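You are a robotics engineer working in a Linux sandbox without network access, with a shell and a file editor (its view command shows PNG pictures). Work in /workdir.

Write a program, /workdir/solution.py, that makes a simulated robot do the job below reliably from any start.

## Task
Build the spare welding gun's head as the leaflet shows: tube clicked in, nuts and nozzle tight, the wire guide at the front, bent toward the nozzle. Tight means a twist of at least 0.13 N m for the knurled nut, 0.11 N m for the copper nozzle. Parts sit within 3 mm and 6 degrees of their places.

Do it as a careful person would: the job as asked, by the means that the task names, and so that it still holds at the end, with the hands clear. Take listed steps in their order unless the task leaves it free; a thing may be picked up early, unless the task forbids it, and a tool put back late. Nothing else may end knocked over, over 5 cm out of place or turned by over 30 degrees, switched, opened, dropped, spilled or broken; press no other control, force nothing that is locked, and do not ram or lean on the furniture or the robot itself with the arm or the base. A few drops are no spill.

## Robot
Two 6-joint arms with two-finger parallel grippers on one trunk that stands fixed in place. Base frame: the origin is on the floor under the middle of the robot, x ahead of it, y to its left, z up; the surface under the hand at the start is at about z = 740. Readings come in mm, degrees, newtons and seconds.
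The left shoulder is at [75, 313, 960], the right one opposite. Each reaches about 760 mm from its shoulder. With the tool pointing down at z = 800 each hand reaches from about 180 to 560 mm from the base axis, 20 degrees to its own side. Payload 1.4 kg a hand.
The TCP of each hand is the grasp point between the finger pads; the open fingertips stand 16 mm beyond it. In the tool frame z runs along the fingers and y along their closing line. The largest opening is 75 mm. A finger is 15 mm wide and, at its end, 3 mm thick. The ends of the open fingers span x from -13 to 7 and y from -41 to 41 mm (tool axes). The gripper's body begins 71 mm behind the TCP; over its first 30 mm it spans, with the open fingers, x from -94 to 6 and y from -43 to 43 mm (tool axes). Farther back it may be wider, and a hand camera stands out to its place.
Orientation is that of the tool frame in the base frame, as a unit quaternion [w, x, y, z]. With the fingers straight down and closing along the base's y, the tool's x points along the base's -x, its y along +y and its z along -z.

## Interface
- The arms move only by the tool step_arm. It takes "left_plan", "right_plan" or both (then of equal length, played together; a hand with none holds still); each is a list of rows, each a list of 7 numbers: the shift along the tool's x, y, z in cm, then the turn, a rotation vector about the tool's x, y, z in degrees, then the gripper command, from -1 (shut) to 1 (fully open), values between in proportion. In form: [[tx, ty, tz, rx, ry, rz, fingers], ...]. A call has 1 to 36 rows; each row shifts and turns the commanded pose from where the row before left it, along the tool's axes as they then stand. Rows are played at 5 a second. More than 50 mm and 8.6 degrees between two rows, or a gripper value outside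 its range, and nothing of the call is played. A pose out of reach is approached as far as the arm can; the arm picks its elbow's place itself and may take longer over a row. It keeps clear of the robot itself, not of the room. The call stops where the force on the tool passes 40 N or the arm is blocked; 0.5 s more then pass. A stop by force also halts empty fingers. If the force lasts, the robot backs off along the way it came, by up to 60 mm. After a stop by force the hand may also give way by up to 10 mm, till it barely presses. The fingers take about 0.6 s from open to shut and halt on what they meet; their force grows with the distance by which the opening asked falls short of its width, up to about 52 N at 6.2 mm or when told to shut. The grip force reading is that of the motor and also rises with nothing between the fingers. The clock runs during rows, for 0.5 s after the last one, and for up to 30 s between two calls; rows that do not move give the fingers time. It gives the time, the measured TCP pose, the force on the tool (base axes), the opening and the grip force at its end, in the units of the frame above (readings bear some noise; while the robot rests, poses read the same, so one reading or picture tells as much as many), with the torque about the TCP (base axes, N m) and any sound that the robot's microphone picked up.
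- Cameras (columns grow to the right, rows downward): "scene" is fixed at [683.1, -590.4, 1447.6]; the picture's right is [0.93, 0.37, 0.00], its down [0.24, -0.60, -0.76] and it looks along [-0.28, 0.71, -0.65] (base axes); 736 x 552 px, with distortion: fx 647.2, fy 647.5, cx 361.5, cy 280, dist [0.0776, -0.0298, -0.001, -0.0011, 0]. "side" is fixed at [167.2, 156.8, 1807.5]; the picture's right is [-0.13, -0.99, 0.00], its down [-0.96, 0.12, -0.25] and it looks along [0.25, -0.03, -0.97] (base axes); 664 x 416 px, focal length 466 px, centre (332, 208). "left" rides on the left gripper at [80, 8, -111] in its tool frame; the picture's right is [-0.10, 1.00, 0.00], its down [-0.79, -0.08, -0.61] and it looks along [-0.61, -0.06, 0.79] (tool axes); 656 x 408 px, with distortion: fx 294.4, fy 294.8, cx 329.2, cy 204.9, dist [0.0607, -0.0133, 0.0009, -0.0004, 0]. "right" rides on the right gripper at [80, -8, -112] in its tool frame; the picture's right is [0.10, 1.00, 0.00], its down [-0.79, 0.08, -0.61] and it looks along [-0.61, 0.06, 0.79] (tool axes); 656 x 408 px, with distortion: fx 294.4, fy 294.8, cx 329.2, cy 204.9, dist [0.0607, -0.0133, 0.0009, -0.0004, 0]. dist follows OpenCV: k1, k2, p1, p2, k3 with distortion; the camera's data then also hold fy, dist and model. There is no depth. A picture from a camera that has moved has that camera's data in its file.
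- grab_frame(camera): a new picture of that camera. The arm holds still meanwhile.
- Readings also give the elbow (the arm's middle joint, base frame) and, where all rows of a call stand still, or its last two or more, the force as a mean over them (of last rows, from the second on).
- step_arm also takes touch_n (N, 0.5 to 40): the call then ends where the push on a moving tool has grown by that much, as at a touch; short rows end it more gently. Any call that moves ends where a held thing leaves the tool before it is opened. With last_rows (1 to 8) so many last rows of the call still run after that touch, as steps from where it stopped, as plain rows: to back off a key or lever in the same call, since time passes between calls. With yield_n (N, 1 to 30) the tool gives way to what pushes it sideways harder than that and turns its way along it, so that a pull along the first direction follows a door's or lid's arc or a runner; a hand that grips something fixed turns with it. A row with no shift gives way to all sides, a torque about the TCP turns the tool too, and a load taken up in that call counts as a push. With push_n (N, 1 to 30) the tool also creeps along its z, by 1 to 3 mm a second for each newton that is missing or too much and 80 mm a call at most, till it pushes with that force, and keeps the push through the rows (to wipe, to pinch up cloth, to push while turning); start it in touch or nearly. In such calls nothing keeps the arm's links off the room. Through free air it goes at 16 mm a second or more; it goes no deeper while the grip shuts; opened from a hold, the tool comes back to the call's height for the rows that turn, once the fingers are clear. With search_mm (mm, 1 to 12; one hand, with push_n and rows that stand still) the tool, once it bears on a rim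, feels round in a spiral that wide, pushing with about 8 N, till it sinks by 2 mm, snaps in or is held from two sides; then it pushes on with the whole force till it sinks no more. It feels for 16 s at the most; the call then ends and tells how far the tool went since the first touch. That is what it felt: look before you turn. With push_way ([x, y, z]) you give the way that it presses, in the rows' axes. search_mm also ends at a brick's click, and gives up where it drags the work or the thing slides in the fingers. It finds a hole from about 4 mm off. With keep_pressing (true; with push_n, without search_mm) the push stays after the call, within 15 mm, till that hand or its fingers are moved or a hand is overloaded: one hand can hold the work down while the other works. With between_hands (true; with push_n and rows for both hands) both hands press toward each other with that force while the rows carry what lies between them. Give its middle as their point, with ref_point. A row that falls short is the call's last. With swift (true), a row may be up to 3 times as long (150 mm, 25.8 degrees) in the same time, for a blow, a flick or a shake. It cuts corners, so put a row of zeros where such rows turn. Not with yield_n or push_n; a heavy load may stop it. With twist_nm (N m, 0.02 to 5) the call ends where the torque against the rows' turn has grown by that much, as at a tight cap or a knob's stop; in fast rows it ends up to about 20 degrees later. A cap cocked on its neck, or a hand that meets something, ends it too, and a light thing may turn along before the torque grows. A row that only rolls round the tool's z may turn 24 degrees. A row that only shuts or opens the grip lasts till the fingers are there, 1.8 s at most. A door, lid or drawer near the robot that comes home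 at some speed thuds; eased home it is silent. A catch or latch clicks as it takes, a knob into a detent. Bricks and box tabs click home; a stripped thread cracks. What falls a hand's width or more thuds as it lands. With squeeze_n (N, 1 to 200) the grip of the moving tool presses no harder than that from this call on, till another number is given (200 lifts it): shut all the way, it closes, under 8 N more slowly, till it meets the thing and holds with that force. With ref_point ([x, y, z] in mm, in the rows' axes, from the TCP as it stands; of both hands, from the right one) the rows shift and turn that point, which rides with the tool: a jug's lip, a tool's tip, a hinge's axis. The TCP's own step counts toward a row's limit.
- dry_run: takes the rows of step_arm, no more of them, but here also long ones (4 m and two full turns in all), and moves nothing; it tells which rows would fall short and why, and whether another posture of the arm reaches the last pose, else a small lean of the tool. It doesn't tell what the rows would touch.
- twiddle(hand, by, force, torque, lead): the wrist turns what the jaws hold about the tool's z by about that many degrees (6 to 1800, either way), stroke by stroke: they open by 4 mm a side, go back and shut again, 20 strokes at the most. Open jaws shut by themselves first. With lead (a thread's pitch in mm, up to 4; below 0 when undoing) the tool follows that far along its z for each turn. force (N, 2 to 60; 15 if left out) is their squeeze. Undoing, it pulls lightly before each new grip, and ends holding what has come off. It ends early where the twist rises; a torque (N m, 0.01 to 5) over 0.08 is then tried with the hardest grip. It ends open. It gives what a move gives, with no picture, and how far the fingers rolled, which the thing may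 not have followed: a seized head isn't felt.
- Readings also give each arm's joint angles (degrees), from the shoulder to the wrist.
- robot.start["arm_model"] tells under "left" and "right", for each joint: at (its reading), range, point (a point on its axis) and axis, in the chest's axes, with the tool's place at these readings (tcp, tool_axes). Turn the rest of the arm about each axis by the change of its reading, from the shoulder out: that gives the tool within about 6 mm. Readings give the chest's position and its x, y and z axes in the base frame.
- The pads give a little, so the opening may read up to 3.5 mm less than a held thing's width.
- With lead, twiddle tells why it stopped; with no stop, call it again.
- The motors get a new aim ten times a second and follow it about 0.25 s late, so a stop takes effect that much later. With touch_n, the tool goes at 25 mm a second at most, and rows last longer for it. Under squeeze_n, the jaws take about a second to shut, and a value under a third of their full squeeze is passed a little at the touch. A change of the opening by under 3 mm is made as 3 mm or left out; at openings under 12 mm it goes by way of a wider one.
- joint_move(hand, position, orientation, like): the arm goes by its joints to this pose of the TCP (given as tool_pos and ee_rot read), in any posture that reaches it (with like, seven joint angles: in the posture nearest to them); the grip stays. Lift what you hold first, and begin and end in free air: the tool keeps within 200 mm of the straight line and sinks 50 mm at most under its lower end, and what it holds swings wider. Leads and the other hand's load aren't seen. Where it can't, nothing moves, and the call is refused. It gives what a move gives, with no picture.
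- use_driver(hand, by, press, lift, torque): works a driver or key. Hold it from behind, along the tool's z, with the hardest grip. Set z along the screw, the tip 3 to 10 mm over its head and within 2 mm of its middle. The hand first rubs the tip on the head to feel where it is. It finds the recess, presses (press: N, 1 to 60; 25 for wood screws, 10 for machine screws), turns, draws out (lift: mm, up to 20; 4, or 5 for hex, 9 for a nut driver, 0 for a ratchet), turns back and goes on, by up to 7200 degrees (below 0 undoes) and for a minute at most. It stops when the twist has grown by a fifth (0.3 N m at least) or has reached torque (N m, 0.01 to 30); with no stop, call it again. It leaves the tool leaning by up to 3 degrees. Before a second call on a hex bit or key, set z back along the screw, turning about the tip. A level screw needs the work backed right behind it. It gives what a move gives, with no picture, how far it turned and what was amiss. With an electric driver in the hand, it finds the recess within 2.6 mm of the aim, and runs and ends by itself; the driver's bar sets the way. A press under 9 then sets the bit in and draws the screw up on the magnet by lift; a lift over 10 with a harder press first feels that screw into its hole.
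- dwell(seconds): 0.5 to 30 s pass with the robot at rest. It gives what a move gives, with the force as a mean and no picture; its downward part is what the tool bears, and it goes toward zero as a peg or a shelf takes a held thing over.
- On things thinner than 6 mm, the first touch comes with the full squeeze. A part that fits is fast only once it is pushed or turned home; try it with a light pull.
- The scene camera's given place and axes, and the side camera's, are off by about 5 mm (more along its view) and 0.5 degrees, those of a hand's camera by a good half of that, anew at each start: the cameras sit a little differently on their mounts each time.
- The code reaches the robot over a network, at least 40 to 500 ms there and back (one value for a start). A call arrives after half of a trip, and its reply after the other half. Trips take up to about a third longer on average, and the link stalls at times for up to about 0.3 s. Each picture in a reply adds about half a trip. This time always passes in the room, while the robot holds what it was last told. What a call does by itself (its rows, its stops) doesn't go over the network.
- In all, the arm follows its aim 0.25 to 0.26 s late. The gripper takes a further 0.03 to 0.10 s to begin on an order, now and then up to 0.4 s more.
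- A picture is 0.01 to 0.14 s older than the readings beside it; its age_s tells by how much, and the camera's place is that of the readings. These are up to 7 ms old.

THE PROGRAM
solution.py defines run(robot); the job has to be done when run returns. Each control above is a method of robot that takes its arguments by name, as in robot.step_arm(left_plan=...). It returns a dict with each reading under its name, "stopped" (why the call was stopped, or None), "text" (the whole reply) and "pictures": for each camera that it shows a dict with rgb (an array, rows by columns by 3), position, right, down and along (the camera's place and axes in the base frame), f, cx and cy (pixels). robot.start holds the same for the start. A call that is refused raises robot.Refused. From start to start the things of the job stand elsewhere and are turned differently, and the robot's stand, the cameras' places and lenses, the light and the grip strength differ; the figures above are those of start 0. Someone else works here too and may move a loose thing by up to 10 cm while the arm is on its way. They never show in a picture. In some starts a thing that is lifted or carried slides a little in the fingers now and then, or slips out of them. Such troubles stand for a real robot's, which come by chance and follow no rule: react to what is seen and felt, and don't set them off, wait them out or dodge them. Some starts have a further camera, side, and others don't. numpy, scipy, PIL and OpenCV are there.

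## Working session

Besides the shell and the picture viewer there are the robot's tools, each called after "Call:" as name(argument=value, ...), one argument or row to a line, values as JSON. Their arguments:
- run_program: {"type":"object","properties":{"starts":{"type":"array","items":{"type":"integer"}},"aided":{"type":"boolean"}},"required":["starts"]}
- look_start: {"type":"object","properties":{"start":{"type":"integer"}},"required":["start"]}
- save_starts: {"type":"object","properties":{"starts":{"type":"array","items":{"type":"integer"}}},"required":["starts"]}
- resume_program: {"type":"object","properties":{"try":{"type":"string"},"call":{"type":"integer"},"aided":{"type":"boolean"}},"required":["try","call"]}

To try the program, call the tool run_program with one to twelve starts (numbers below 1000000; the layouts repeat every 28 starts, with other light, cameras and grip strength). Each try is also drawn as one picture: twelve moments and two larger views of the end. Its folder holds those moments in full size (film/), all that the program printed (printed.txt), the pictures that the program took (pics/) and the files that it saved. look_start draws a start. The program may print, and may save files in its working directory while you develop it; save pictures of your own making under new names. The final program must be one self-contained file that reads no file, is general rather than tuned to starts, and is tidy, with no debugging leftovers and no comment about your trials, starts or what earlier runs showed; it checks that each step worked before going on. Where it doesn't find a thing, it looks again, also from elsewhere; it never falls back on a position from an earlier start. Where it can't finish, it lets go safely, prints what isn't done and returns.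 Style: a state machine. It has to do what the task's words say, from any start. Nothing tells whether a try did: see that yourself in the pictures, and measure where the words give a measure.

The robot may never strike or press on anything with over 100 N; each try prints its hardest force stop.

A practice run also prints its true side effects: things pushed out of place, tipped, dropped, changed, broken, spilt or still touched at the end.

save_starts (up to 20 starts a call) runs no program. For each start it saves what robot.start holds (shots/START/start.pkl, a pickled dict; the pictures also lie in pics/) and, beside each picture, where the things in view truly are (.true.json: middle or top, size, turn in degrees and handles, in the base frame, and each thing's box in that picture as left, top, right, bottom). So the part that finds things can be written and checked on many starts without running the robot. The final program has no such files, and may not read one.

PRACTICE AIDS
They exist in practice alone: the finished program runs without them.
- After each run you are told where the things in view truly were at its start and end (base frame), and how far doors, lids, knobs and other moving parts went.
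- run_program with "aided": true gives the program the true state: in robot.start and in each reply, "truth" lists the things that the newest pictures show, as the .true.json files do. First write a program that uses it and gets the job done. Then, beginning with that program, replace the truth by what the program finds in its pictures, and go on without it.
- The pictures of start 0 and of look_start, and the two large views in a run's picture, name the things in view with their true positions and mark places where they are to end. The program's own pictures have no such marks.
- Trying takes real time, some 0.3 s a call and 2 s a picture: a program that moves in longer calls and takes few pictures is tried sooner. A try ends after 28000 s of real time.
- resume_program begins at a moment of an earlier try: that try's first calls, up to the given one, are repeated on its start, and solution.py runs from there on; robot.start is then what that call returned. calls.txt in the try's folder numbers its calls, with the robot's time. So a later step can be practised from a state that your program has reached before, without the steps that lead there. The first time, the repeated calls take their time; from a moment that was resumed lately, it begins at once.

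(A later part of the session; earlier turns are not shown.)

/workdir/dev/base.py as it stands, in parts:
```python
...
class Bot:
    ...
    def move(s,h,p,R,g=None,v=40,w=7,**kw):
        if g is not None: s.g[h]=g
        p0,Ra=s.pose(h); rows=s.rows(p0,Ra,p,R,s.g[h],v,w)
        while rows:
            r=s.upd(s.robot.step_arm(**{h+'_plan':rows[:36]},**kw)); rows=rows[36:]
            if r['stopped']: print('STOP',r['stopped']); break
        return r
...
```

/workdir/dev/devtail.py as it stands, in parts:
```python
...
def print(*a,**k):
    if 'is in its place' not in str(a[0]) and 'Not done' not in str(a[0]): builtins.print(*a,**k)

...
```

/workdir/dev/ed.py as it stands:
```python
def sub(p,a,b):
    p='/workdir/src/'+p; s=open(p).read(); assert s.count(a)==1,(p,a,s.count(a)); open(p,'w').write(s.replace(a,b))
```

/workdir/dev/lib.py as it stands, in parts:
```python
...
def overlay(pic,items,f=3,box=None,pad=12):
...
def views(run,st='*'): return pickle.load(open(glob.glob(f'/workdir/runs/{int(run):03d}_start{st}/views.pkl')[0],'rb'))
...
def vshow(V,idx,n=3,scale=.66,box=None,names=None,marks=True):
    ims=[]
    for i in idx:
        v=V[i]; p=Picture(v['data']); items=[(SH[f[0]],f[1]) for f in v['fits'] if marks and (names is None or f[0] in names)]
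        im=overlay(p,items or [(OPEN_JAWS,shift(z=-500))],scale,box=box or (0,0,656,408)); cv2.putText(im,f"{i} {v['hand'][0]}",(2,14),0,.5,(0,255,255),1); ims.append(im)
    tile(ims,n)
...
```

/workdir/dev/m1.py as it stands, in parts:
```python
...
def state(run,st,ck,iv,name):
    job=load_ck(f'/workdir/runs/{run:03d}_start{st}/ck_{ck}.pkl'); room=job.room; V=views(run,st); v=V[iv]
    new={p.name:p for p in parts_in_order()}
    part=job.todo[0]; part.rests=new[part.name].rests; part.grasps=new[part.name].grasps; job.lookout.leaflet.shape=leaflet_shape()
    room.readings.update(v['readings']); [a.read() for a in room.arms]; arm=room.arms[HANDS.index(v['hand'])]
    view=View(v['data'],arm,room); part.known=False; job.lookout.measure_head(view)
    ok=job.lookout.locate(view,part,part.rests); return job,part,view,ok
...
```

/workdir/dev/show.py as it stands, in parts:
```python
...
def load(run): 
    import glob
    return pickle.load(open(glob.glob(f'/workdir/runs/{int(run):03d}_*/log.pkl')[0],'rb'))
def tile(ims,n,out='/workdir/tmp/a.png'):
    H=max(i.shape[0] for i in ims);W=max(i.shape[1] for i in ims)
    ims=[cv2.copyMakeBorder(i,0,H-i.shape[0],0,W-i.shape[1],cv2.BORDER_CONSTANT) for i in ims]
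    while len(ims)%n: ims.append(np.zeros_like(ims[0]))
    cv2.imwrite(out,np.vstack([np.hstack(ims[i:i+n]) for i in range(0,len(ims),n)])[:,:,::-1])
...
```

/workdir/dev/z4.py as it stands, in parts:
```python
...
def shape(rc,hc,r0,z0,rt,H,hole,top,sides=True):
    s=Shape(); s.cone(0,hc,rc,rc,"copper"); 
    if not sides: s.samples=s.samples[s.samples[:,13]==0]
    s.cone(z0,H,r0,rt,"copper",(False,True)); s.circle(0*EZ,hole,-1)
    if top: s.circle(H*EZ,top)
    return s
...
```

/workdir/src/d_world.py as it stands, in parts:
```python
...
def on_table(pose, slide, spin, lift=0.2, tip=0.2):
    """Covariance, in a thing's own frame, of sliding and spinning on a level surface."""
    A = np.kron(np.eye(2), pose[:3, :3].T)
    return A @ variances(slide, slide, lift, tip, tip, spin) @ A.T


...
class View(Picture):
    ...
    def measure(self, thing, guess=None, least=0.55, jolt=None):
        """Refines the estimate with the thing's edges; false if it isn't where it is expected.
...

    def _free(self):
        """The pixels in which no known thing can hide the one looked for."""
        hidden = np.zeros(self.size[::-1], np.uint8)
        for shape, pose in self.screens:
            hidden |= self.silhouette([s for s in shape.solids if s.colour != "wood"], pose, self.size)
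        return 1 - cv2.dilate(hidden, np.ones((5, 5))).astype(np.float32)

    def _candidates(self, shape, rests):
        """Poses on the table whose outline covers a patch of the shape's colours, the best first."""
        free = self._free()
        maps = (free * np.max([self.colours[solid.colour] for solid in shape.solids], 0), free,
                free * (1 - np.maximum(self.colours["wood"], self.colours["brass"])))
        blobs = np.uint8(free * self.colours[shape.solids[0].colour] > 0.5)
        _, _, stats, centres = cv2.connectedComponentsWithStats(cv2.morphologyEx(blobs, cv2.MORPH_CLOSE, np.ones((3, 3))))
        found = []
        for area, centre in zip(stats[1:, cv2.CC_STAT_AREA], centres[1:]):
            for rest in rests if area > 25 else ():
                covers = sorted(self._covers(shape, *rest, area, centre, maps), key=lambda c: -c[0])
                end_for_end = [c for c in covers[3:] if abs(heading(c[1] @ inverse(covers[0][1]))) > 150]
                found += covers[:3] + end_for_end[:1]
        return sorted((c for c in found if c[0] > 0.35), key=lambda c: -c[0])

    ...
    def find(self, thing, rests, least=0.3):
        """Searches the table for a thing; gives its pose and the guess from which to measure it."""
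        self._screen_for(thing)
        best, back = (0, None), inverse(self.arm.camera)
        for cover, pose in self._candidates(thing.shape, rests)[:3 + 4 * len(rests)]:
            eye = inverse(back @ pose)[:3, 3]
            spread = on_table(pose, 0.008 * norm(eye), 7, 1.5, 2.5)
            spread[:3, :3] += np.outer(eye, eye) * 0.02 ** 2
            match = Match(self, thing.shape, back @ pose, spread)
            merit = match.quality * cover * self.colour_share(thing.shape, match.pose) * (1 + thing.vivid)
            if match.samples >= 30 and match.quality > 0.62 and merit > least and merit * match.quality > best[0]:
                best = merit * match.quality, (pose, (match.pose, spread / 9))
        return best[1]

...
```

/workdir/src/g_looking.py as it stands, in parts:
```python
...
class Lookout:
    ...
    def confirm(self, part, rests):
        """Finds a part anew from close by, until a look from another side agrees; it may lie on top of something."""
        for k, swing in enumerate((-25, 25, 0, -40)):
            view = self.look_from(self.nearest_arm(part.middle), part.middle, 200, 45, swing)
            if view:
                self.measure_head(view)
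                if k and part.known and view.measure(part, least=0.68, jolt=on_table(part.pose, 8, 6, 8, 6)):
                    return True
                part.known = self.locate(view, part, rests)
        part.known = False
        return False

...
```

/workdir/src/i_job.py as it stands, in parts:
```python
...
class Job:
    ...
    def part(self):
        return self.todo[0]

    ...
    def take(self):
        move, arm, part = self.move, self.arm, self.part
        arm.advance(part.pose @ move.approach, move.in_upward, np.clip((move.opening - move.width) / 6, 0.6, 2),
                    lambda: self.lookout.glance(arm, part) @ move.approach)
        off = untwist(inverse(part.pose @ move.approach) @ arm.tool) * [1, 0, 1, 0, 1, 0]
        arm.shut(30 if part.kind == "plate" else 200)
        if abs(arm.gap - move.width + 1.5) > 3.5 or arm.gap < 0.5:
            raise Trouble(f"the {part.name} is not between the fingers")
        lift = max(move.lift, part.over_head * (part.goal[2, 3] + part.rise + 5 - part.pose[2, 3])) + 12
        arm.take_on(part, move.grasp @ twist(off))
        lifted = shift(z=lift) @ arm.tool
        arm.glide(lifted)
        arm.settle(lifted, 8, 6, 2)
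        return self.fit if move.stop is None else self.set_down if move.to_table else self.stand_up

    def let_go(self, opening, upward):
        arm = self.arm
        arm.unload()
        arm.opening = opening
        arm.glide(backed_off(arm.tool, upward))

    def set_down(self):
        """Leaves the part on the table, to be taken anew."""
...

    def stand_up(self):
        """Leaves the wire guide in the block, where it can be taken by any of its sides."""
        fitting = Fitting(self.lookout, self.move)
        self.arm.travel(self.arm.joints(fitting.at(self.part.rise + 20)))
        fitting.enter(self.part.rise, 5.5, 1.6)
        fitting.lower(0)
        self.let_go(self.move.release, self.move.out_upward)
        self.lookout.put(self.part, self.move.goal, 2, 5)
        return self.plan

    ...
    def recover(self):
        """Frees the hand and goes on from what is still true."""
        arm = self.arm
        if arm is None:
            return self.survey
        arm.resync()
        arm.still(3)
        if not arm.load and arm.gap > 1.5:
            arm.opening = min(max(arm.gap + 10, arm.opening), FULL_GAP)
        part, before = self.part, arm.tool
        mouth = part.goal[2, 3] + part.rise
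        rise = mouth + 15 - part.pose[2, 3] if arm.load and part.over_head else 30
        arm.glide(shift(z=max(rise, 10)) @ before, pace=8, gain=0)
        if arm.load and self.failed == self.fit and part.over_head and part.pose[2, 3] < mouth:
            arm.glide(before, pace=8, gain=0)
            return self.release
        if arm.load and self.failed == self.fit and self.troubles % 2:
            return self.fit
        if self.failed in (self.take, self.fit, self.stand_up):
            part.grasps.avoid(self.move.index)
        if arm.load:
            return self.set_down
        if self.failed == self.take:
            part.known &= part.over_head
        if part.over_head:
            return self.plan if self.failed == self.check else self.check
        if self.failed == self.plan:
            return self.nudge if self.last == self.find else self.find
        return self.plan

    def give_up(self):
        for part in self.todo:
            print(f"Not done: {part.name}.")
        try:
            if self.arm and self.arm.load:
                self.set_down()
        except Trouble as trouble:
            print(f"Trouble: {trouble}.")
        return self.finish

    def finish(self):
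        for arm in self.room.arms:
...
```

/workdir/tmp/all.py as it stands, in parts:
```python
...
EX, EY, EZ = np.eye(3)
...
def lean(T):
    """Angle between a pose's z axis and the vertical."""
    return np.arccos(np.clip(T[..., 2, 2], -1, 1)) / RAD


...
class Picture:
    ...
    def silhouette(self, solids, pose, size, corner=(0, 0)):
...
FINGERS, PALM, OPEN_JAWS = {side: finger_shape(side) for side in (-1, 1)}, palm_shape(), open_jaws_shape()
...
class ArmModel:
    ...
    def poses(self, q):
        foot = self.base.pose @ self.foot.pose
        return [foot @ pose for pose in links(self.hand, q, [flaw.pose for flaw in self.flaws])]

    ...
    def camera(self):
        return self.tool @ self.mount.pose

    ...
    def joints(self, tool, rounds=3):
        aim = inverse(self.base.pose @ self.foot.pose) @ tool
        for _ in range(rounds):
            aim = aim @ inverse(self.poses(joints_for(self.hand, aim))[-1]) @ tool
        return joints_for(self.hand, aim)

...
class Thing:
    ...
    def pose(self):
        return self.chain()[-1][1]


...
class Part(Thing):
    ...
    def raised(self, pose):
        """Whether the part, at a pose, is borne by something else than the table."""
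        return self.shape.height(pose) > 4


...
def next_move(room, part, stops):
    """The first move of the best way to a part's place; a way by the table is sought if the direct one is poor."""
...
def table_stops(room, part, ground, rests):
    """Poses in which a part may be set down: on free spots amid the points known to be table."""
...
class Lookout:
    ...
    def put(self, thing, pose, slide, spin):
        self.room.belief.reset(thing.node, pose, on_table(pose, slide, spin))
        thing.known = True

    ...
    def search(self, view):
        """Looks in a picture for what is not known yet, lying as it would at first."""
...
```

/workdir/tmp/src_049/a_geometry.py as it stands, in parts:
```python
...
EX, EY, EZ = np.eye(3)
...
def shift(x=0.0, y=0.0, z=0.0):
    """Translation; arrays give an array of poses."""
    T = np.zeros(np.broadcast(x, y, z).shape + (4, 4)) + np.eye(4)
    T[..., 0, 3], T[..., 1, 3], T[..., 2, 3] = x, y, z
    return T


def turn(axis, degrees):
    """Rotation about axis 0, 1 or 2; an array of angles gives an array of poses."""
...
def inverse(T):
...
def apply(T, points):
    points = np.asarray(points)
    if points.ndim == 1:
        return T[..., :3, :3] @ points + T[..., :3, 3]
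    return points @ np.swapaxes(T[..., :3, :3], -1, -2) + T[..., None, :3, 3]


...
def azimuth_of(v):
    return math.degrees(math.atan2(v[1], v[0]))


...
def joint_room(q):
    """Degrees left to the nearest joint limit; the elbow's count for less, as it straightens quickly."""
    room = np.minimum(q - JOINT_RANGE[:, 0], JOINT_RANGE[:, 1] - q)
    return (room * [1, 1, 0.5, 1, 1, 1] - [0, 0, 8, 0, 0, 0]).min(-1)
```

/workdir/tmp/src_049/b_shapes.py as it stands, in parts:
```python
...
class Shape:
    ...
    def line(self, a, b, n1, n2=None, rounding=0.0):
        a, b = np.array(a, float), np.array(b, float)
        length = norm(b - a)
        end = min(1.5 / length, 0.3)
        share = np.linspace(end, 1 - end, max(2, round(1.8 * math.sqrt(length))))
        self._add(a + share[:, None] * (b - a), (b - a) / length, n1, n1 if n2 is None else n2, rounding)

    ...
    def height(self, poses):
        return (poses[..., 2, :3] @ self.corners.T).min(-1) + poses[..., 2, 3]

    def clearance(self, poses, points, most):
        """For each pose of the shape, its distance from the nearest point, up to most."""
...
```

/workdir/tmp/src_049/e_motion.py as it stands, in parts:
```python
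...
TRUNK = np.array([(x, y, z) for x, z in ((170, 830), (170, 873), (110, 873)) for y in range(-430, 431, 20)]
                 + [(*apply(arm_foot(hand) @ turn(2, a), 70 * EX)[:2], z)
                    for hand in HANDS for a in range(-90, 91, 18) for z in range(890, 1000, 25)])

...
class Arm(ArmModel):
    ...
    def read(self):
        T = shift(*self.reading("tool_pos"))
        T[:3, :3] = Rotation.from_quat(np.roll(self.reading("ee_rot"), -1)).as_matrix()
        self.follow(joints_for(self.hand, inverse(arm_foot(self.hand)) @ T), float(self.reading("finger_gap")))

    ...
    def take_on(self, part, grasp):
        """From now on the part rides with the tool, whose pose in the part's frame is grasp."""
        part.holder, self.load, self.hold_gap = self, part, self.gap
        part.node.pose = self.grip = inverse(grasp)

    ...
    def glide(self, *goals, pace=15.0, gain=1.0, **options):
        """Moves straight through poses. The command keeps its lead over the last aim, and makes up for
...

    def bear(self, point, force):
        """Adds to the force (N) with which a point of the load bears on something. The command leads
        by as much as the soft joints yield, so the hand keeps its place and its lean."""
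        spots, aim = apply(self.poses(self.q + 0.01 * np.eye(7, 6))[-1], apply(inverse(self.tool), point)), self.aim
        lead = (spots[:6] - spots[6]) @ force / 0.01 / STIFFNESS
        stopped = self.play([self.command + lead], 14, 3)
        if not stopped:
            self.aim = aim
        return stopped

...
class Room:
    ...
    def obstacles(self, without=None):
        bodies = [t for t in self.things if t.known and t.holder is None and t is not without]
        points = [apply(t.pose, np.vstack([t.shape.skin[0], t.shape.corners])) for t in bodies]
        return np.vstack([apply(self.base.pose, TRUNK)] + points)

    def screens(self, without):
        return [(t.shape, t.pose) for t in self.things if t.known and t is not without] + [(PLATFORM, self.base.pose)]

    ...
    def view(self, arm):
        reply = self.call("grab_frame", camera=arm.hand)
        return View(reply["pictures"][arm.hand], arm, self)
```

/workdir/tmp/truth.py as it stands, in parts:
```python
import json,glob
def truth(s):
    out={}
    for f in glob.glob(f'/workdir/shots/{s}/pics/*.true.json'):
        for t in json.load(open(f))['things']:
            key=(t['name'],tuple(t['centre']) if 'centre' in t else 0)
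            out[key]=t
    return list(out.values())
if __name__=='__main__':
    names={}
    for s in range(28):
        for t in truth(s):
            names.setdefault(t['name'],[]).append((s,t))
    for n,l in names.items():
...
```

```bash
cd /workdir/dev; python - <<'E'
from ed import sub
sub('../src/d_world.py','''            if match.samples >= 30 and match.quality > 0.62 and merit > least and merit * match.quality > best[0]:
                best = merit * match.quality, (pose, (match.pose, spread / 9))
''','''            rank = merit * match.quality * match.samples ** 0.25
            if match.samples >= 30 and match.quality > 0.62 and merit > least and rank > best[0]:
                best = rank, (pose, (match.pose, spread / 9))
''')
sub('../src/g_looking.py','''                if k and part.known and view.measure(part, least=0.68, jolt=on_table(part.pose, 8, 6, 8, 6)):
                    return True
''','''                agrees = k and part.known and view.measure(part, least=0.68, jolt=on_table(part.pose, 8, 6, 8, 6))
                if agrees and part.shape.height(part.pose) > -6:
                    return True
''')
sub('../src/e_motion.py','''70 * EX)[:2], z)
                    for hand in HANDS for a in range(-90, 91, 18) for z in range(890, 1000, 25)])''','''85 * EX)[:2], z)
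                    for hand in HANDS for a in range(-108, 109, 12) for z in range(890, 1020, 18)])''')
sub('../src/i_job.py','''        if self.failed in (self.take, self.fit, self.stand_up):
''','''        if self.failed in (self.take, self.fit, self.stand_up) or self.failed == self.approach and part.known:
''')
E
cat mock.py | head -60; sed -n 1,80p ../src/b_shapes.py
```

```text
exec(open('/workdir/dev/lib.py').read())
os.chdir('/workdir/tmp'); exec(open('/workdir/dev/devtail.py').read().replace("open('trace.txt','w')","open(f'trace{sys.argv[1]}.txt','w')").replace('_register()\n\n','\n'))
def checkpoint(*a): pass
def dump(): pass
class Mock:
    class Refused(Exception): pass
    def __init__(s,st):
        s.start=start(st); s.r={k:v for k,v in s.start.items() if k!='pictures'}; s.T={}; s.t=0; s.turned=0
        for h in HANDS:
            T=shift(*s.r[h+'_tool_pos']); T[:3,:3]=Rotation.from_quat(np.roll(s.r[h+'_ee_rot'],-1)).as_matrix(); s.T[h]=T
    def joint_move(s,**kw): return dict(s.r)
    def step_arm(s,**kw):
        h='left' if 'left_plan' in kw else 'right'; rows=np.array(kw[h+'_plan']); T=s.T[h]; stop=None; text=''; job=s.job
        assert 1<=len(rows)<=36 and (norm(rows[:,:3])<=5).all() and (norm(rows[:,3:6])<=8.6).all(), rows
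        if 'twist_nm' in kw:
            s.turned+=1
            if s.turned>2: rows=rows[:1]; stop='the torque grew'
        elif not job.todo or job.part.kind not in TIGHT or job.arm.load: s.turned=0
        for r in rows: T=T@twist(r[:6]*[10,10,10,1,1,1])
        s.T[h]=T; s.t+=len(rows)*.2+.9; gap=(rows[-1,6]+1)/2*75
        if gap<1: gap=(job.move.width if s.state!='screw' else 20)-1
        s.r.update({h+'_tool_pos':T[:3,3],h+'_ee_rot':np.roll(Rotation.from_matrix(T[:3,:3]).as_quat(),1),h+'_finger_gap':gap,'t':s.t,'stopped':stop,'text':text})
        return dict(s.r)
class FV:
    def showing(s,p): return 100
Room.view=lambda self,arm: DEV['views'].append(dict(fits=[])) or FV()
Lookout.glance=lambda self,arm,part: part.pose
Lookout.refresh=lambda self,v: self.parts
Lookout.measure_head=lambda self,v: None
Lookout.sight=lambda self,arm: True
def _insp(self,arm,part): part.node.pose=part.goal; yield np.zeros(6)
Lookout.inspect=_insp
_note=lambda *a: None
Arm.press=lambda self,p,f: True

for st in map(int,sys.argv[1:]):
    m=Mock(st); job=m.job=true_job(st,m); say('=====',st)
    def until(job,name): m.state=name; return False
    import io,contextlib
    b=io.StringIO()
    with contextlib.redirect_stdout(b): drive(job,job.next_part,until)
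    print(st,[l for l in b.getvalue().split('\n') if l and 'is in its place' not in l],flush=True)

# ---------------------------------------------------------------------------------------------
# Shapes: convex solids (for hiding, colour and clearance) and the edges that pictures show
# ---------------------------------------------------------------------------------------------

class Solid:
    def __init__(self, corners, colour):
        hull = ConvexHull(corners)
        self.corners, self.colour = np.asarray(corners, float), colour
        self.faces = self.corners[hull.simplices]
        self.normals = hull.equations[:, :3]
        self.planes = hull.equations[np.unique(hull.equations.round(3), axis=0, return_index=True)[1]]
        self.centre = (self.corners.min(0) + self.corners.max(0)) / 2
        self.radius = norm(self.corners - self.centre).max()

    def distance(self, points):
        return (points @ self.planes[:, :3].T + self.planes[:, 3]).max(-1)

    def cuts(self, points, eye, grow, start):
        """Whether the solid lies on the way from each point to the eye, from start (mm) on."""
        way = eye - points
        way /= norm(way)[:, None]
        hit = norm(np.cross(self.centre - points, way)) < self.radius + max(grow, 0)
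        near = np.flatnonzero(hit)
        height = points[near] @ self.planes[:, :3].T + self.planes[:, 3] - grow
        rate = way[near] @ self.planes[:, :3].T + 1e-9
        at = -height / rate
        enter = np.maximum(np.where(rate < 0, at, -np.inf).max(1), start)
        leave = np.minimum(np.where(rate > 0, at, np.inf).min(1), norm(eye - points[near]))
        hit[near] = enter < leave
        return hit


class Shape:
    """An edge sample holds: point, tangent, the normals of its two faces, rounding, kind.
    Kind 0 is a fixed edge; kinds -1 and 1 are the two outlines of a cone, which follow the eye."""

    def __init__(self):
        self.solids = []
        self.samples = np.zeros((0, 14))
        self._skin = None

    def _add(self, points, tangent, n1, n2, rounding=0.0, kind=0):
        rows = np.zeros((len(points), 14))
        rows[:, :3], rows[:, 3:6], rows[:, 6:9], rows[:, 9:12] = points, tangent, n1, n2
        rows[:, 12], rows[:, 13] = rounding, kind
        self.samples = np.vstack([self.samples, rows])

    def line(self, a, b, n1, n2=None, rounding=0.0):
        a, b = np.array(a, float), np.array(b, float)
        length = norm(b - a)
        end = min(1.5 / length, 0.3)
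        share = np.linspace(end, 1 - end, max(2, round(1.8 * math.sqrt(length))))
        self._add(a + share[:, None] * (b - a), (b - a) / length, n1, n1 if n2 is None else n2, rounding)

    def outline(self, corners, normal):
        for i, corner in enumerate(corners):
            self.line(corner, corners[i - 1], normal)

    def square(self, centre, half):
        self.outline([np.array(centre) + [a * half, b * half, 0] for a, b in ((1, 1), (-1, 1), (-1, -1), (1, -1))], EZ)

    def circle(self, centre, radius, up=1, slope=None, at=np.eye(4)):
        a = np.linspace(0, 2 * math.pi, round(8 + 2 * radius), endpoint=False)
        out = np.c_[np.cos(a), np.sin(a), 0 * a]
        R = at[:3, :3]
        side = up * EZ if slope is None else (out + slope * EZ) / math.hypot(1, slope)
        self._add(apply(at, centre + radius * out), np.cross(EZ, out) @ R.T, up * R[:, 2], side @ R.T)

    def block(self, low, high, colour, at=np.eye(4)):
        corners = [[x, y, z] for x in (low[0], high[0]) for y in (low[1], high[1]) for z in (low[2], high[2])]
        self.solids.append(Solid(apply(at, corners), colour))

    def box_edges(self, low, high, rounding=0.0, skip=(), at=np.eye(4)):
        ends = {-1: np.array(low, float) + rounding, 1: np.array(high, float) - rounding}
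        for k in range(3):
            i, j = (k + 1) % 3, (k + 2) % 3
            for a, b in ((1, 1), (-1, 1), (-1, -1), (1, -1)):
                if (i, a) in skip or (j, b) in skip:
                    continue
```

```bash
cd /workdir/dev; python - <<'E'
from ed import sub
sub('../src/e_motion.py','''    def bear(self, point, force):
''','''    def draw_out(self):
        """Slides a load that lies under or against something over the table, until it is free to be lifted."""
        points, start = self.room.obstacles(), self.tool
        least = self.clearance(self.q[None], self.gap, points, 3)[0] - 1.5
        for length, way in itertools.product(range(0, 100, 15), turn(2, np.arange(0, 360, 20))[:, :3, 0]):
            out = shift(*length * way + 2 * EZ) @ start
            if self.load.shape.clearance(shift(z=np.arange(0, 60, 5)) @ out @ self.grip, points, 3).min() > 2:
                q = self.line(start, out)
                if not length or joint_room(q).min() > 2 and self.clearance(q, self.gap, points, 3).min() > least:
                    return length and self.glide(out, pace=6)
        return None

    def bear(self, point, force):
''')
sub('../src/i_job.py','''        lifted = shift(z=lift) @ arm.tool
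''','''        if not part.raised(part.pose):
            arm.draw_out()
        lifted = shift(z=lift) @ arm.tool
''')
sub('../src/i_job.py','''    def stand_up(self):
''','''    def leave_here(self):
        """Lowers a part that cannot be carried on until it touches, and lets go."""
        arm, part = self.arm, self.part
        arm.glide(shift(z=-part.shape.height(part.pose)) @ arm.tool, pace=5, touch_n=15)
        self.let_go(self.move.release, True)
        return self.find

    def stand_up(self):
''')
sub('../src/i_job.py','''        if arm.load:
            return self.set_down
        if self.failed == self.take:
''','''        if arm.load:
            return self.leave_here if self.failed == self.set_down and part.shape.height(part.pose) < 75 else self.set_down
        if self.failed == self.take:
''')
sub('../src/i_job.py','''        try:
            if self.arm and self.arm.load:
                self.set_down()
        except Trouble as trouble:
            print(f"Trouble: {trouble}.")
        return self.finish
''','''        for way in (self.set_down, self.leave_here):
            if self.arm and self.arm.load:
                with contextlib.suppress(Trouble):
                    way()
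        return self.finish
''')
E
head -30 ../src/a_geometry.py; grep -n "def clearance" -A16 ../src/b_shapes.py;  grep -n "def skin" -A22 ../src/b_shapes.py
```

```text
"""Builds the welding gun's head as its leaflet shows.

Everything is planned in the gun's frame: origin on the table under the head, x toward the grip,
y toward the back, z up (mm, degrees). The hand cameras are matched to edge models of the gun and
of the parts; each match also refines a model of the arms' errors. A state machine (class Job)
takes the parts one by one through finding, picking, fitting, fastening and checking.
"""
import contextlib
import math

import cv2
import numpy as np
from scipy.spatial import ConvexHull, cKDTree
from scipy.spatial.transform import Rotation

# ---------------------------------------------------------------------------------------------
# Poses and arm kinematics
# ---------------------------------------------------------------------------------------------

RAD = math.pi / 180
EX, EY, EZ = np.eye(3)
HANDS = ("left", "right")
SIDE = {"left": 1, "right": -1}
JOINT_RANGE = np.array([[-148, 173], [-88, 118], [14, 175], [-88, 88], [20, 160], [-118, 118]], float)
SHOULDER = np.array([60.0, 300.0, 960.0])
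UPPER_ARM, FOREARM, WRIST_LINK = 264.0, np.array([-60.0, 0.0, 245.0]), 74.0
WRIST_TO_TCP = np.array([44.0, 0.0, 166.3])
FULL_GAP = 75.0


141:    def clearance(self, poses, points, most):
142-        """For each pose of the shape, its distance from the nearest point, up to most."""
143-        corners, gaps = self.corners, np.full(len(poses), float(most))
144-        for first in range(0, len(poses), 40):
145-            some = poses[first:first + 40]
146-            near = points[within(points, apply(some, corners).reshape(-1, 3), most)]
147-            local = apply(inverse(some), near)
148-            which, close = np.nonzero(within(local, corners, most))
149-            np.minimum.at(gaps, first + which, self.distance(local[which, close]))
150-        return gaps
151-
152-    @property
153-    def corners(self):
154-        return np.vstack([solid.corners for solid in self.solids])
155-
156-    @property
157-    def skin(self):
157:    def skin(self):
158-        """Points strewn evenly over the surface, with their normals and colours."""
159-        if self._skin is None:
160-            rng = np.random.default_rng(0)
161-            faces = np.vstack([s.faces for s in self.solids])
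162-            normals = np.vstack([s.normals for s in self.solids])
163-            colours = np.array([s.colour for s in self.solids for _ in s.faces])
164-            area = norm(np.cross(faces[:, 1] - faces[:, 0], faces[:, 2] - faces[:, 0]))
165-            pick = rng.choice(len(faces), 500, p=area / area.sum())
166-            points = (faces[pick] * rng.dirichlet([1, 1, 1], len(pick))[:, :, None]).sum(1)
167-            bare = self.distance(points + 0.2 * normals[pick]) > 0
168-            self._skin = points[bare], normals[pick][bare], colours[pick][bare]
169-        return self._skin
170-
171-
172-SEAT, STUD_X, STUD_TOP = 82.0, 26.0, 148.0
173-SOCKET_Y, LEAFLET_WIDTH = -36.0, 420.0
174-BLOCK_TOP, TUBE_IN_BLOCK, WIRE_IN_BLOCK = 26.0, (0, -35, 8), (0, 35, 8)
175-FOOT, FAR_END = (2, -1), (1, 1)
176-
177-
178-def gun_shape():
179-    s = Shape()
```

```bash
cd /workdir/dev; python - <<'E'
from ed import sub
s=open('../src/e_motion.py').read()
a=s.index('    def draw_out(self):'); b=s.index('    def bear(self, point, force):')
s=s[:a]+'''    def draw_out(self):
        """Slides a load that lies under or against something over the table, until it is free to be lifted."""
        start, points = self.tool, self.room.obstacles()

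        def gap(q):
            skin = apply(self.poses(q)[-1] @ self.grip, self.load.shape.skin[0]).reshape(-1, 3)
            return min(shape.clearance(pose[None], skin, 2)[0] for shape, pose in self.room.screens(self.load))

        least = min(gap(self.q[None]), self.clearance(self.q[None], self.gap, points, 2)[0]) - 1.5
        for length, way in itertools.product(range(0, 100, 15), turn(2, np.arange(0, 360, 20))[:, :3, 0]):
            out = shift(*length * way + 2 * EZ) @ start
            if gap(self.line(out, shift(z=48) @ out)) > 1:
                q = self.line(start, out)
                if length == 0:
                    return
                if joint_room(q).min() > 2 and min(gap(q), self.clearance(q, self.gap, points, 2).min()) > least:
                    self.glide(out, pace=6)
                    return

'''+s[b:]
open('../src/e_motion.py','w').write(s)
sub('../src/a_geometry.py','import contextlib\n','import contextlib\nimport itertools\n')
E
cat > t_a.py <<'E'
exec(open('m1.py').read().split("if __name__")[0])
job,part,view,ok=state(50,73,10,183,''); room=job.room
print(ok,part.pose[:3,3],azimuth_of(part.pose[:3,2]))
ims=[overlay(view,[(part.shape,inverse(view.arm.camera)@part.pose)],400,pad=60)]
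t=time.time(); m=next_move(room,part,table_stops(room,part,job.lookout.ground,part.rests[:3])); print(m.arm.hand,m.width,time.time()-t)
arm=m.arm; arm.q=arm.command=arm.aim=arm.joints(part.pose@m.approach); arm.gap=m.width; arm.take_on(part,m.grasp)
arm.glide=lambda out,**k: print('glide',(out-arm.tool)[:3,3])
t=time.time(); arm.draw_out(); print(time.time()-t)
V=views(50,73); vshow(V,[140,141,146,183,184,181],3,.66,names=['wire guide'])
E
python t_a.py
```

```text
False [249.72  55.16   7.87] -109.79214546270589
right 13.0 1.6410350799560547
glide [30.  0.  2.]
0.1166379451751709
```

View /workdir/tmp/a.png

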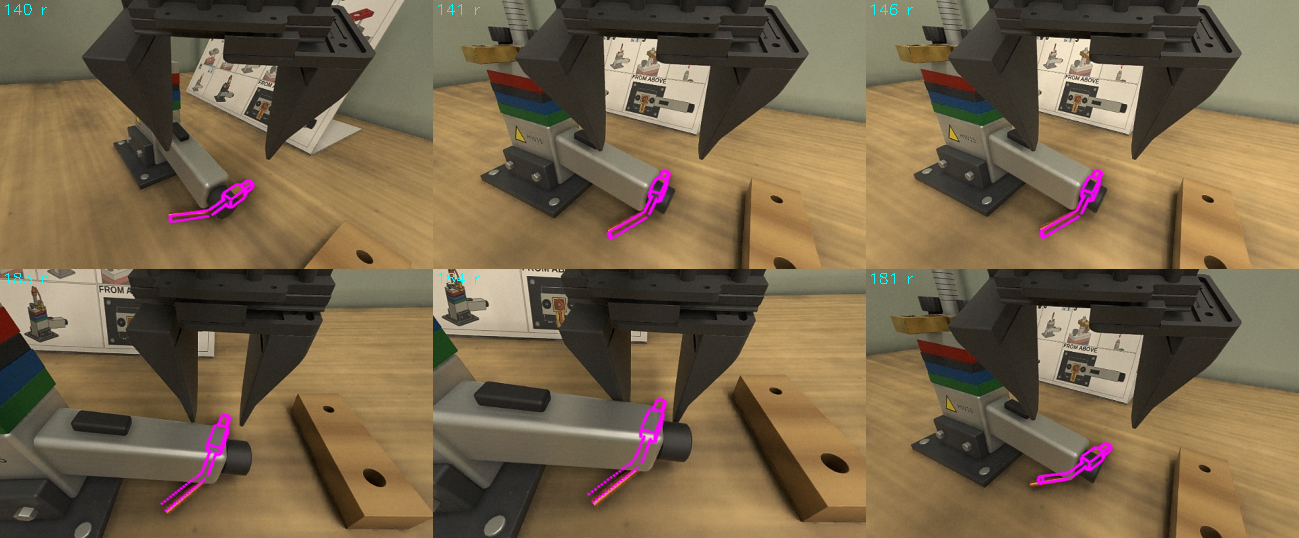

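```bash
cd /workdir/dev; cat > t_a.py <<'E'
exec(open('m1.py').read().split("if __name__")[0])
for iv in (184,172):
    job,part,view,ok=state(50,73,10,iv,''); room=job.room
    V=views(50,73); P=view.arm.camera@[f for f in V[iv]['fits'] if f[0]=='wire guide'][-1][1]; job.lookout.put(part,shift(z=-part.shape.height(P))@P,1,1)
    print(part.pose[:3,3],azimuth_of(part.pose[:3,2]))
    t=time.time(); m=next_move(room,part,table_stops(room,part,job.lookout.ground,part.rests[:3])); print(m.arm.hand,m.width,time.time()-t)
    arm=m.arm; arm.q=arm.command=arm.aim=arm.joints(part.pose@m.approach); arm.gap=m.width; arm.take_on(part,m.grasp)
    arm.glide=lambda out,**k: print('glide',(out-arm.tool)[:3,3])
    t=time.time(); arm.draw_out(); print(time.time()-t)
E
python t_a.py
```

```text
[150.7   61.99   6.21] -108.9870646597723
right 13.0 5.730386972427368
glide [30.  0.  2.]
0.19919395446777344
[136.47  61.07   6.32] -89.2148056053994
right 8.0 5.34222674369812
glide [30.  0.  2.]
0.19761276245117188
```

```bash
cd /workdir/runs; for s in 65 66 71; do awk '/DROPPED wire/{f=1} f' 050_start$s/trace.txt | head -14 | cut -c1-200; echo; done; cd ../dev; cat > t_a.py <<'E'
exec(open('lib.py').read())
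ims=[]
import re
for s in (65,66,71):
    V=views(50,s); T=open(f'/workdir/runs/050_start{s}/trace.txt').read(); c=int(re.search(r'\[(\d+)\] DROPPED wire',T)[1])
    idx=[i for i,v in enumerate(V) if v['call']>c]
    for i in (idx[k] for k in ((4,5,6) if s!=71 else (0,1,2))):
        im=np.ascontiguousarray(V[i]['data']['rgb'][::-1,::-1]); im=cv2.resize(im,None,fx=.66,fy=.66); cv2.putText(im,f'{s} {i}',(2,14),0,.5,(0,255,255),1); ims.append(im)
tile(ims,3)
E
python t_a.py
```

```text
  [534] DROPPED wire guide at [19.0 -68.2 241.2]
[536] TROUBLE the wire guide slipped out of the fingers v166 wire q0.86 c0.88 n86
[536] t=844 RECOVER wire guide
[539] t=848 CHECK wire guide
[545] TROUBLE the wire guide does not sit in its place v169 knur q0.75 c0.95 n89; guid q0.75 c0.76 n71; coll q0.83 c0.76 n70; fron q0.85 c0.92 n56; copp q0.87 c0.82 n72; focu q0.85 c0.75 n58; cove q0.
[545] t=857 RECOVER wire guide
[548] t=862 PLAN wire guide
[548] t=862 FIND wire guide
  [558] confirm False v171..174 from [-0.2 -38.5 6.0] to [-0.2 -38.4 6.0] lean 90  |  |  | 
  [570] confirm False v177..180 from [11.1 -76.0 53.1] to [15.5 -29.8 6.3] lean 90 q0.72 | q0.31X |  | 
  [592] confirm False v187..190 from [52.0 -45.8 9.5] to [52.0 -45.8 9.5] lean 79  |  |  | 
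[620] TROUBLE the wire guide was not found v202 
[620] t=1012 RECOVER wire guide
[623] t=1016 PLAN wire guide

  [670] DROPPED wire guide at [25.4 -63.7 237.7]
[672] TROUBLE the wire guide slipped out of the fingers v206 wire q0.86 c0.80 n80
[672] t=1367 RECOVER wire guide
[675] t=1371 CHECK wire guide
[681] TROUBLE the wire guide does not sit in its place v209 knur q0.71 c0.98 n89; guid q0.72 c0.73 n89; copp q0.86 c0.81 n73; fron q0.85 c0.96 n53; seal q0.77 c0.72 n67; coll q0.81 c0.58 n70; focu q0.
[681] t=1382 RECOVER wire guide
[684] t=1388 PLAN wire guide
[684] t=1388 FIND wire guide
  [700] confirm False v213..216 from [236.1 2.3 6.3] to [236.1 2.3 6.3] lean 90  |  |  | 
  [720] confirm False v221..224 from [67.0 -49.4 5.8] to [67.0 -49.4 5.8] lean 90  |  |  | 
[754] TROUBLE the wire guide was not found v238 
[754] t=1554 RECOVER wire guide
[757] t=1560 PLAN wire guide
[757] t=1560 FIND wire guide

  [422] DROPPED wire guide at [118.4 29.2 159.4]
[424] TROUBLE the wire guide slipped out of the fingers v111 wire q0.86 c0.81 n82
[424] t=718 RECOVER wire guide
[427] t=722 PLAN wire guide
[427] t=722 FIND wire guide
  [440] confirm False v114..117 from [90.3 37.7 9.3] to [221.1 -0.0 9.1] lean 90  |  |  | q0.62
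  [468] confirm False v126..129 from [87.0 41.0 6.3] to [225.1 -17.3 6.1] lean 90  |  |  | q0.61
[498] TROUBLE the wire guide was not found v140 
[498] t=872 RECOVER wire guide
[501] t=876 PLAN wire guide
[501] t=876 FIND wire guide
  [542] confirm False v156..159 from [229.3 2.4 6.0] to [229.3 2.4 6.0] lean 90  |  |  | 
   [546] !! ed as far as the arm can: row 8 (row 8: the arm would meet the robot's body; short by 11.0 mm and 0.0 degrees)
[555] TROUBLE the wire guide was not found v165 
```

View /workdir/tmp/a.png

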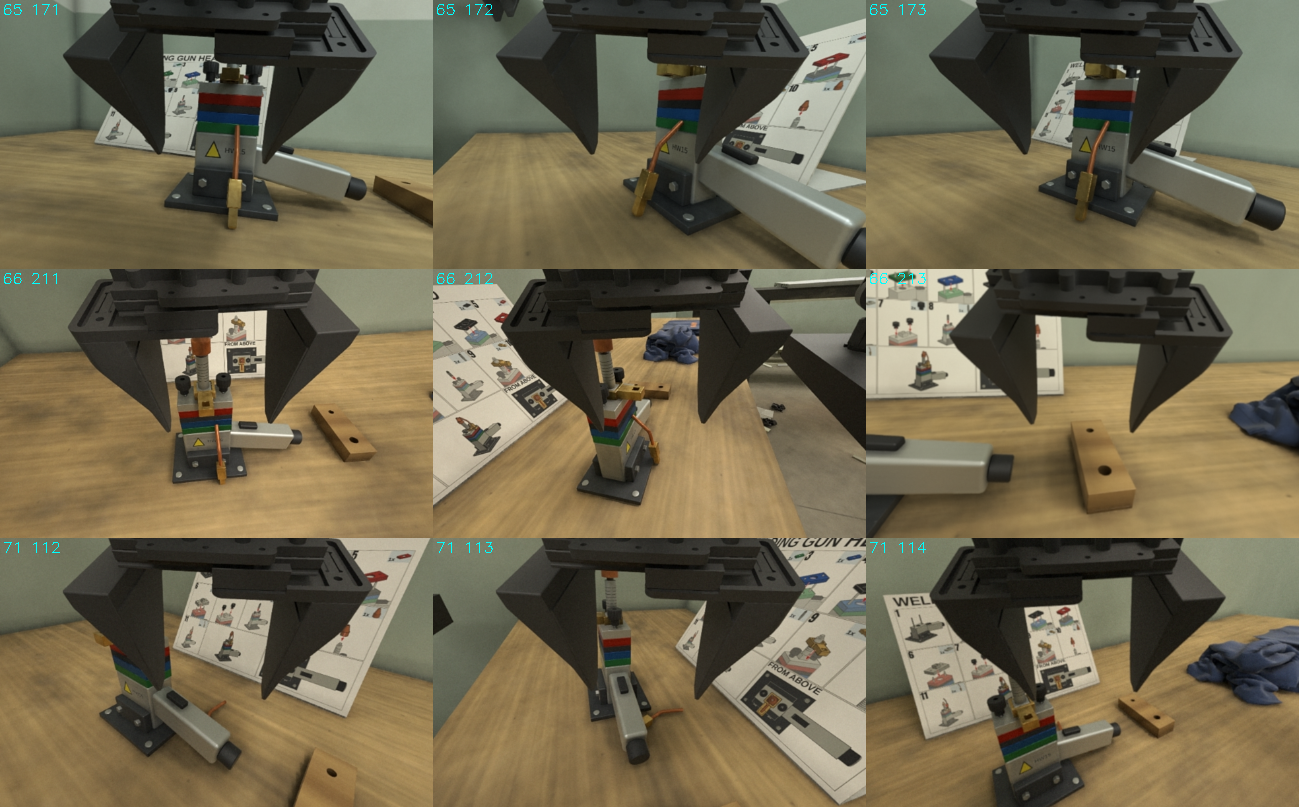

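```bash
cd /workdir/dev; cat > t_a.py <<'E'
exec(open('m1.py').read().split("if __name__")[0])
_pio=parts_in_order
def parts_in_order():
    P=_pio(); w=P[-1]
    for a in (-12,-24):
        T=turn(0,a); w.rests.append((shift(z=-w.shape.height(T))@T,360))
    return P
ims=[]
for s,ivs in ((65,(170,171,172,173,174,175,176,177,178,179,180)),(66,(210,211,212))):
  for iv in ivs:
    t=time.time(); job,part,view,ok=state(50,s,10,iv,'')
    print(s,iv,ok,part.pose[:3,3],'lean %.0f'%lean(part.pose),'%.1f'%(time.time()-t))
    ims.append(overlay(view,[(part.shape,inverse(view.arm.camera)@part.pose)] if ok else [(OPEN_JAWS,shift(z=-500))],.5,box=(0,0,656,408)))
tile(ims,4)
E
python t_a.py
```

```text
65 170 False [250.21  54.95   7.89] lean 0 3.7
65 171 False [250.2   54.95   7.89] lean 0 2.4
65 172 False [250.23  54.95   7.89] lean 0 1.8
65 173 False [250.24  54.95   7.89] lean 0 1.1
65 174 False [250.22  54.96   7.89] lean 0 2.1
65 175 False [250.2   54.95   7.89] lean 0 2.4
65 176 True [ 12.69 -69.29  -0.85] lean 1 3.2
65 177 True [ 14.31 -74.59   6.25] lean 90 3.6
65 178 False [250.21  54.95   7.89] lean 0 2.4
65 179 False [250.23  54.95   7.89] lean 0 1.3
65 180 False [250.23  54.95   7.89] lean 0 2.2
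66 210 False [249.65  55.16   7.95] lean 0 2.8
66 211 False [249.65  55.15   7.95] lean 0 2.6
66 212 False [229.44 -38.84   6.21] lean 90 2.3
```

View /workdir/tmp/a.png

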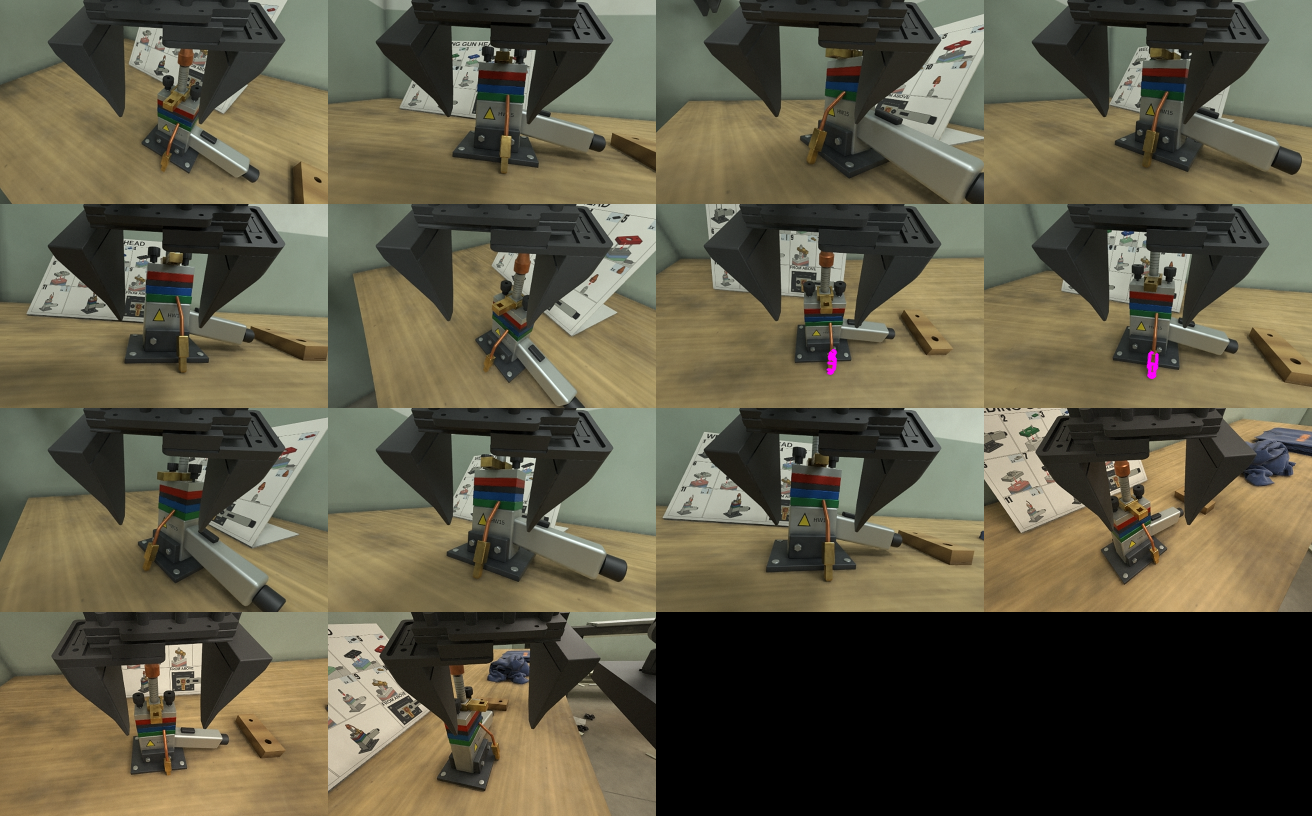

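```bash
cd /workdir/dev; cp -r ../src ../tmp/src_050b; python - <<'E'
from ed import sub
sub('../src/d_world.py','''    def _free(self):
        """The pixels in which no known thing can hide the one looked for."""
        hidden = np.zeros(self.size[::-1], np.uint8)
        for shape, pose in self.screens:
            hidden |= self.silhouette([s for s in shape.solids if s.colour != "wood"], pose, self.size)
''','''    def _free(self, ignored=("wood",)):
        """The pixels that show no known thing, but for those of the ignored colours."""
        hidden = np.zeros(self.size[::-1], np.uint8)
        for shape, pose in self.screens:
            hidden |= self.silhouette([s for s in shape.solids if s.colour not in ignored], pose, self.size)
''')
sub('../src/d_world.py','''        free = self._free()
        maps = (free * np.max([self.colours[solid.colour] for solid in shape.solids], 0), free,
                free * (1 - np.maximum(self.colours["wood"], self.colours["brass"])))
        blobs = np.uint8(free * self.colours[shape.solids[0].colour] > 0.5)
''','''        free = self._free()
        distinct = free if shape.solids[0].colour in ("grey", "dark") else self._free(("wood", "grey", "dark"))
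        coloured = distinct * np.max([self.colours[solid.colour] for solid in shape.solids], 0)
        maps = coloured, np.maximum(free, coloured), free * (1 - np.maximum(self.colours["wood"], self.colours["brass"]))
        blobs = np.uint8(distinct * self.colours[shape.solids[0].colour] > 0.5)
''')
E
python t_a.py; grep -n "def wire_guide_shape" -A16 ../src/b_shapes.py
```

```text
65 170 True [ 14.54 -74.7    0.72] lean 24 4.2
65 171 True [ 13.97 -74.47   0.58] lean 24 3.4
65 172 True [ 12.75 -72.56   0.68] lean 24 2.6
65 173 True [ 13.54 -73.81   0.68] lean 24 2.5
65 174 True [ 13.77 -73.86   0.72] lean 24 3.0
65 175 True [ 14.57 -75.23   0.71] lean 24 2.5
65 176 True [ 14.47 -74.62   0.72] lean 24 3.5
65 177 True [ 14.25 -75.08   6.21] lean 90 4.1
65 178 True [ 13.71 -74.14   0.65] lean 24 2.6
65 179 True [ 13.17 -72.89   0.71] lean 24 2.8
65 180 True [ 13.63 -74.16   0.72] lean 24 3.3
66 210 True [ 17.63 -58.89  -0.13] lean 12 4.1
66 211 True [ 16.36 -52.25  -0.77] lean 1 4.0
66 212 True [ 25.47 -51.97   0.08] lean 11 3.2
248:def wire_guide_shape():
249-    s = Shape()
250-    s.box((-3.9, -3.9, 0.8), (3.9, 3.9, 18.2), "brass", 0.3, [(2, 1)])
251-    s.box((-6.45, -6.45, 18), (6.45, 6.45, 43.8), "brass", 0.8)
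252-    s.cone(43.8, 69, 2.8, 2.8, "copper", (False, False))
253-    s.cone(0, 40, 2.8, 2.8, "copper", (False, True), shift(z=69) @ turn(0, -32))
254-    return s
255-
256-
257-def block_shape():
258-    s = Shape()
259-    s.box((-21.9, -60, 0), (21.9, 60, BLOCK_TOP - 0.2), "wood")
260-    return s
261-
262-
263-def stand_shape():
264-    """The tube and the wire guide as far as they stand out of their block."""
```

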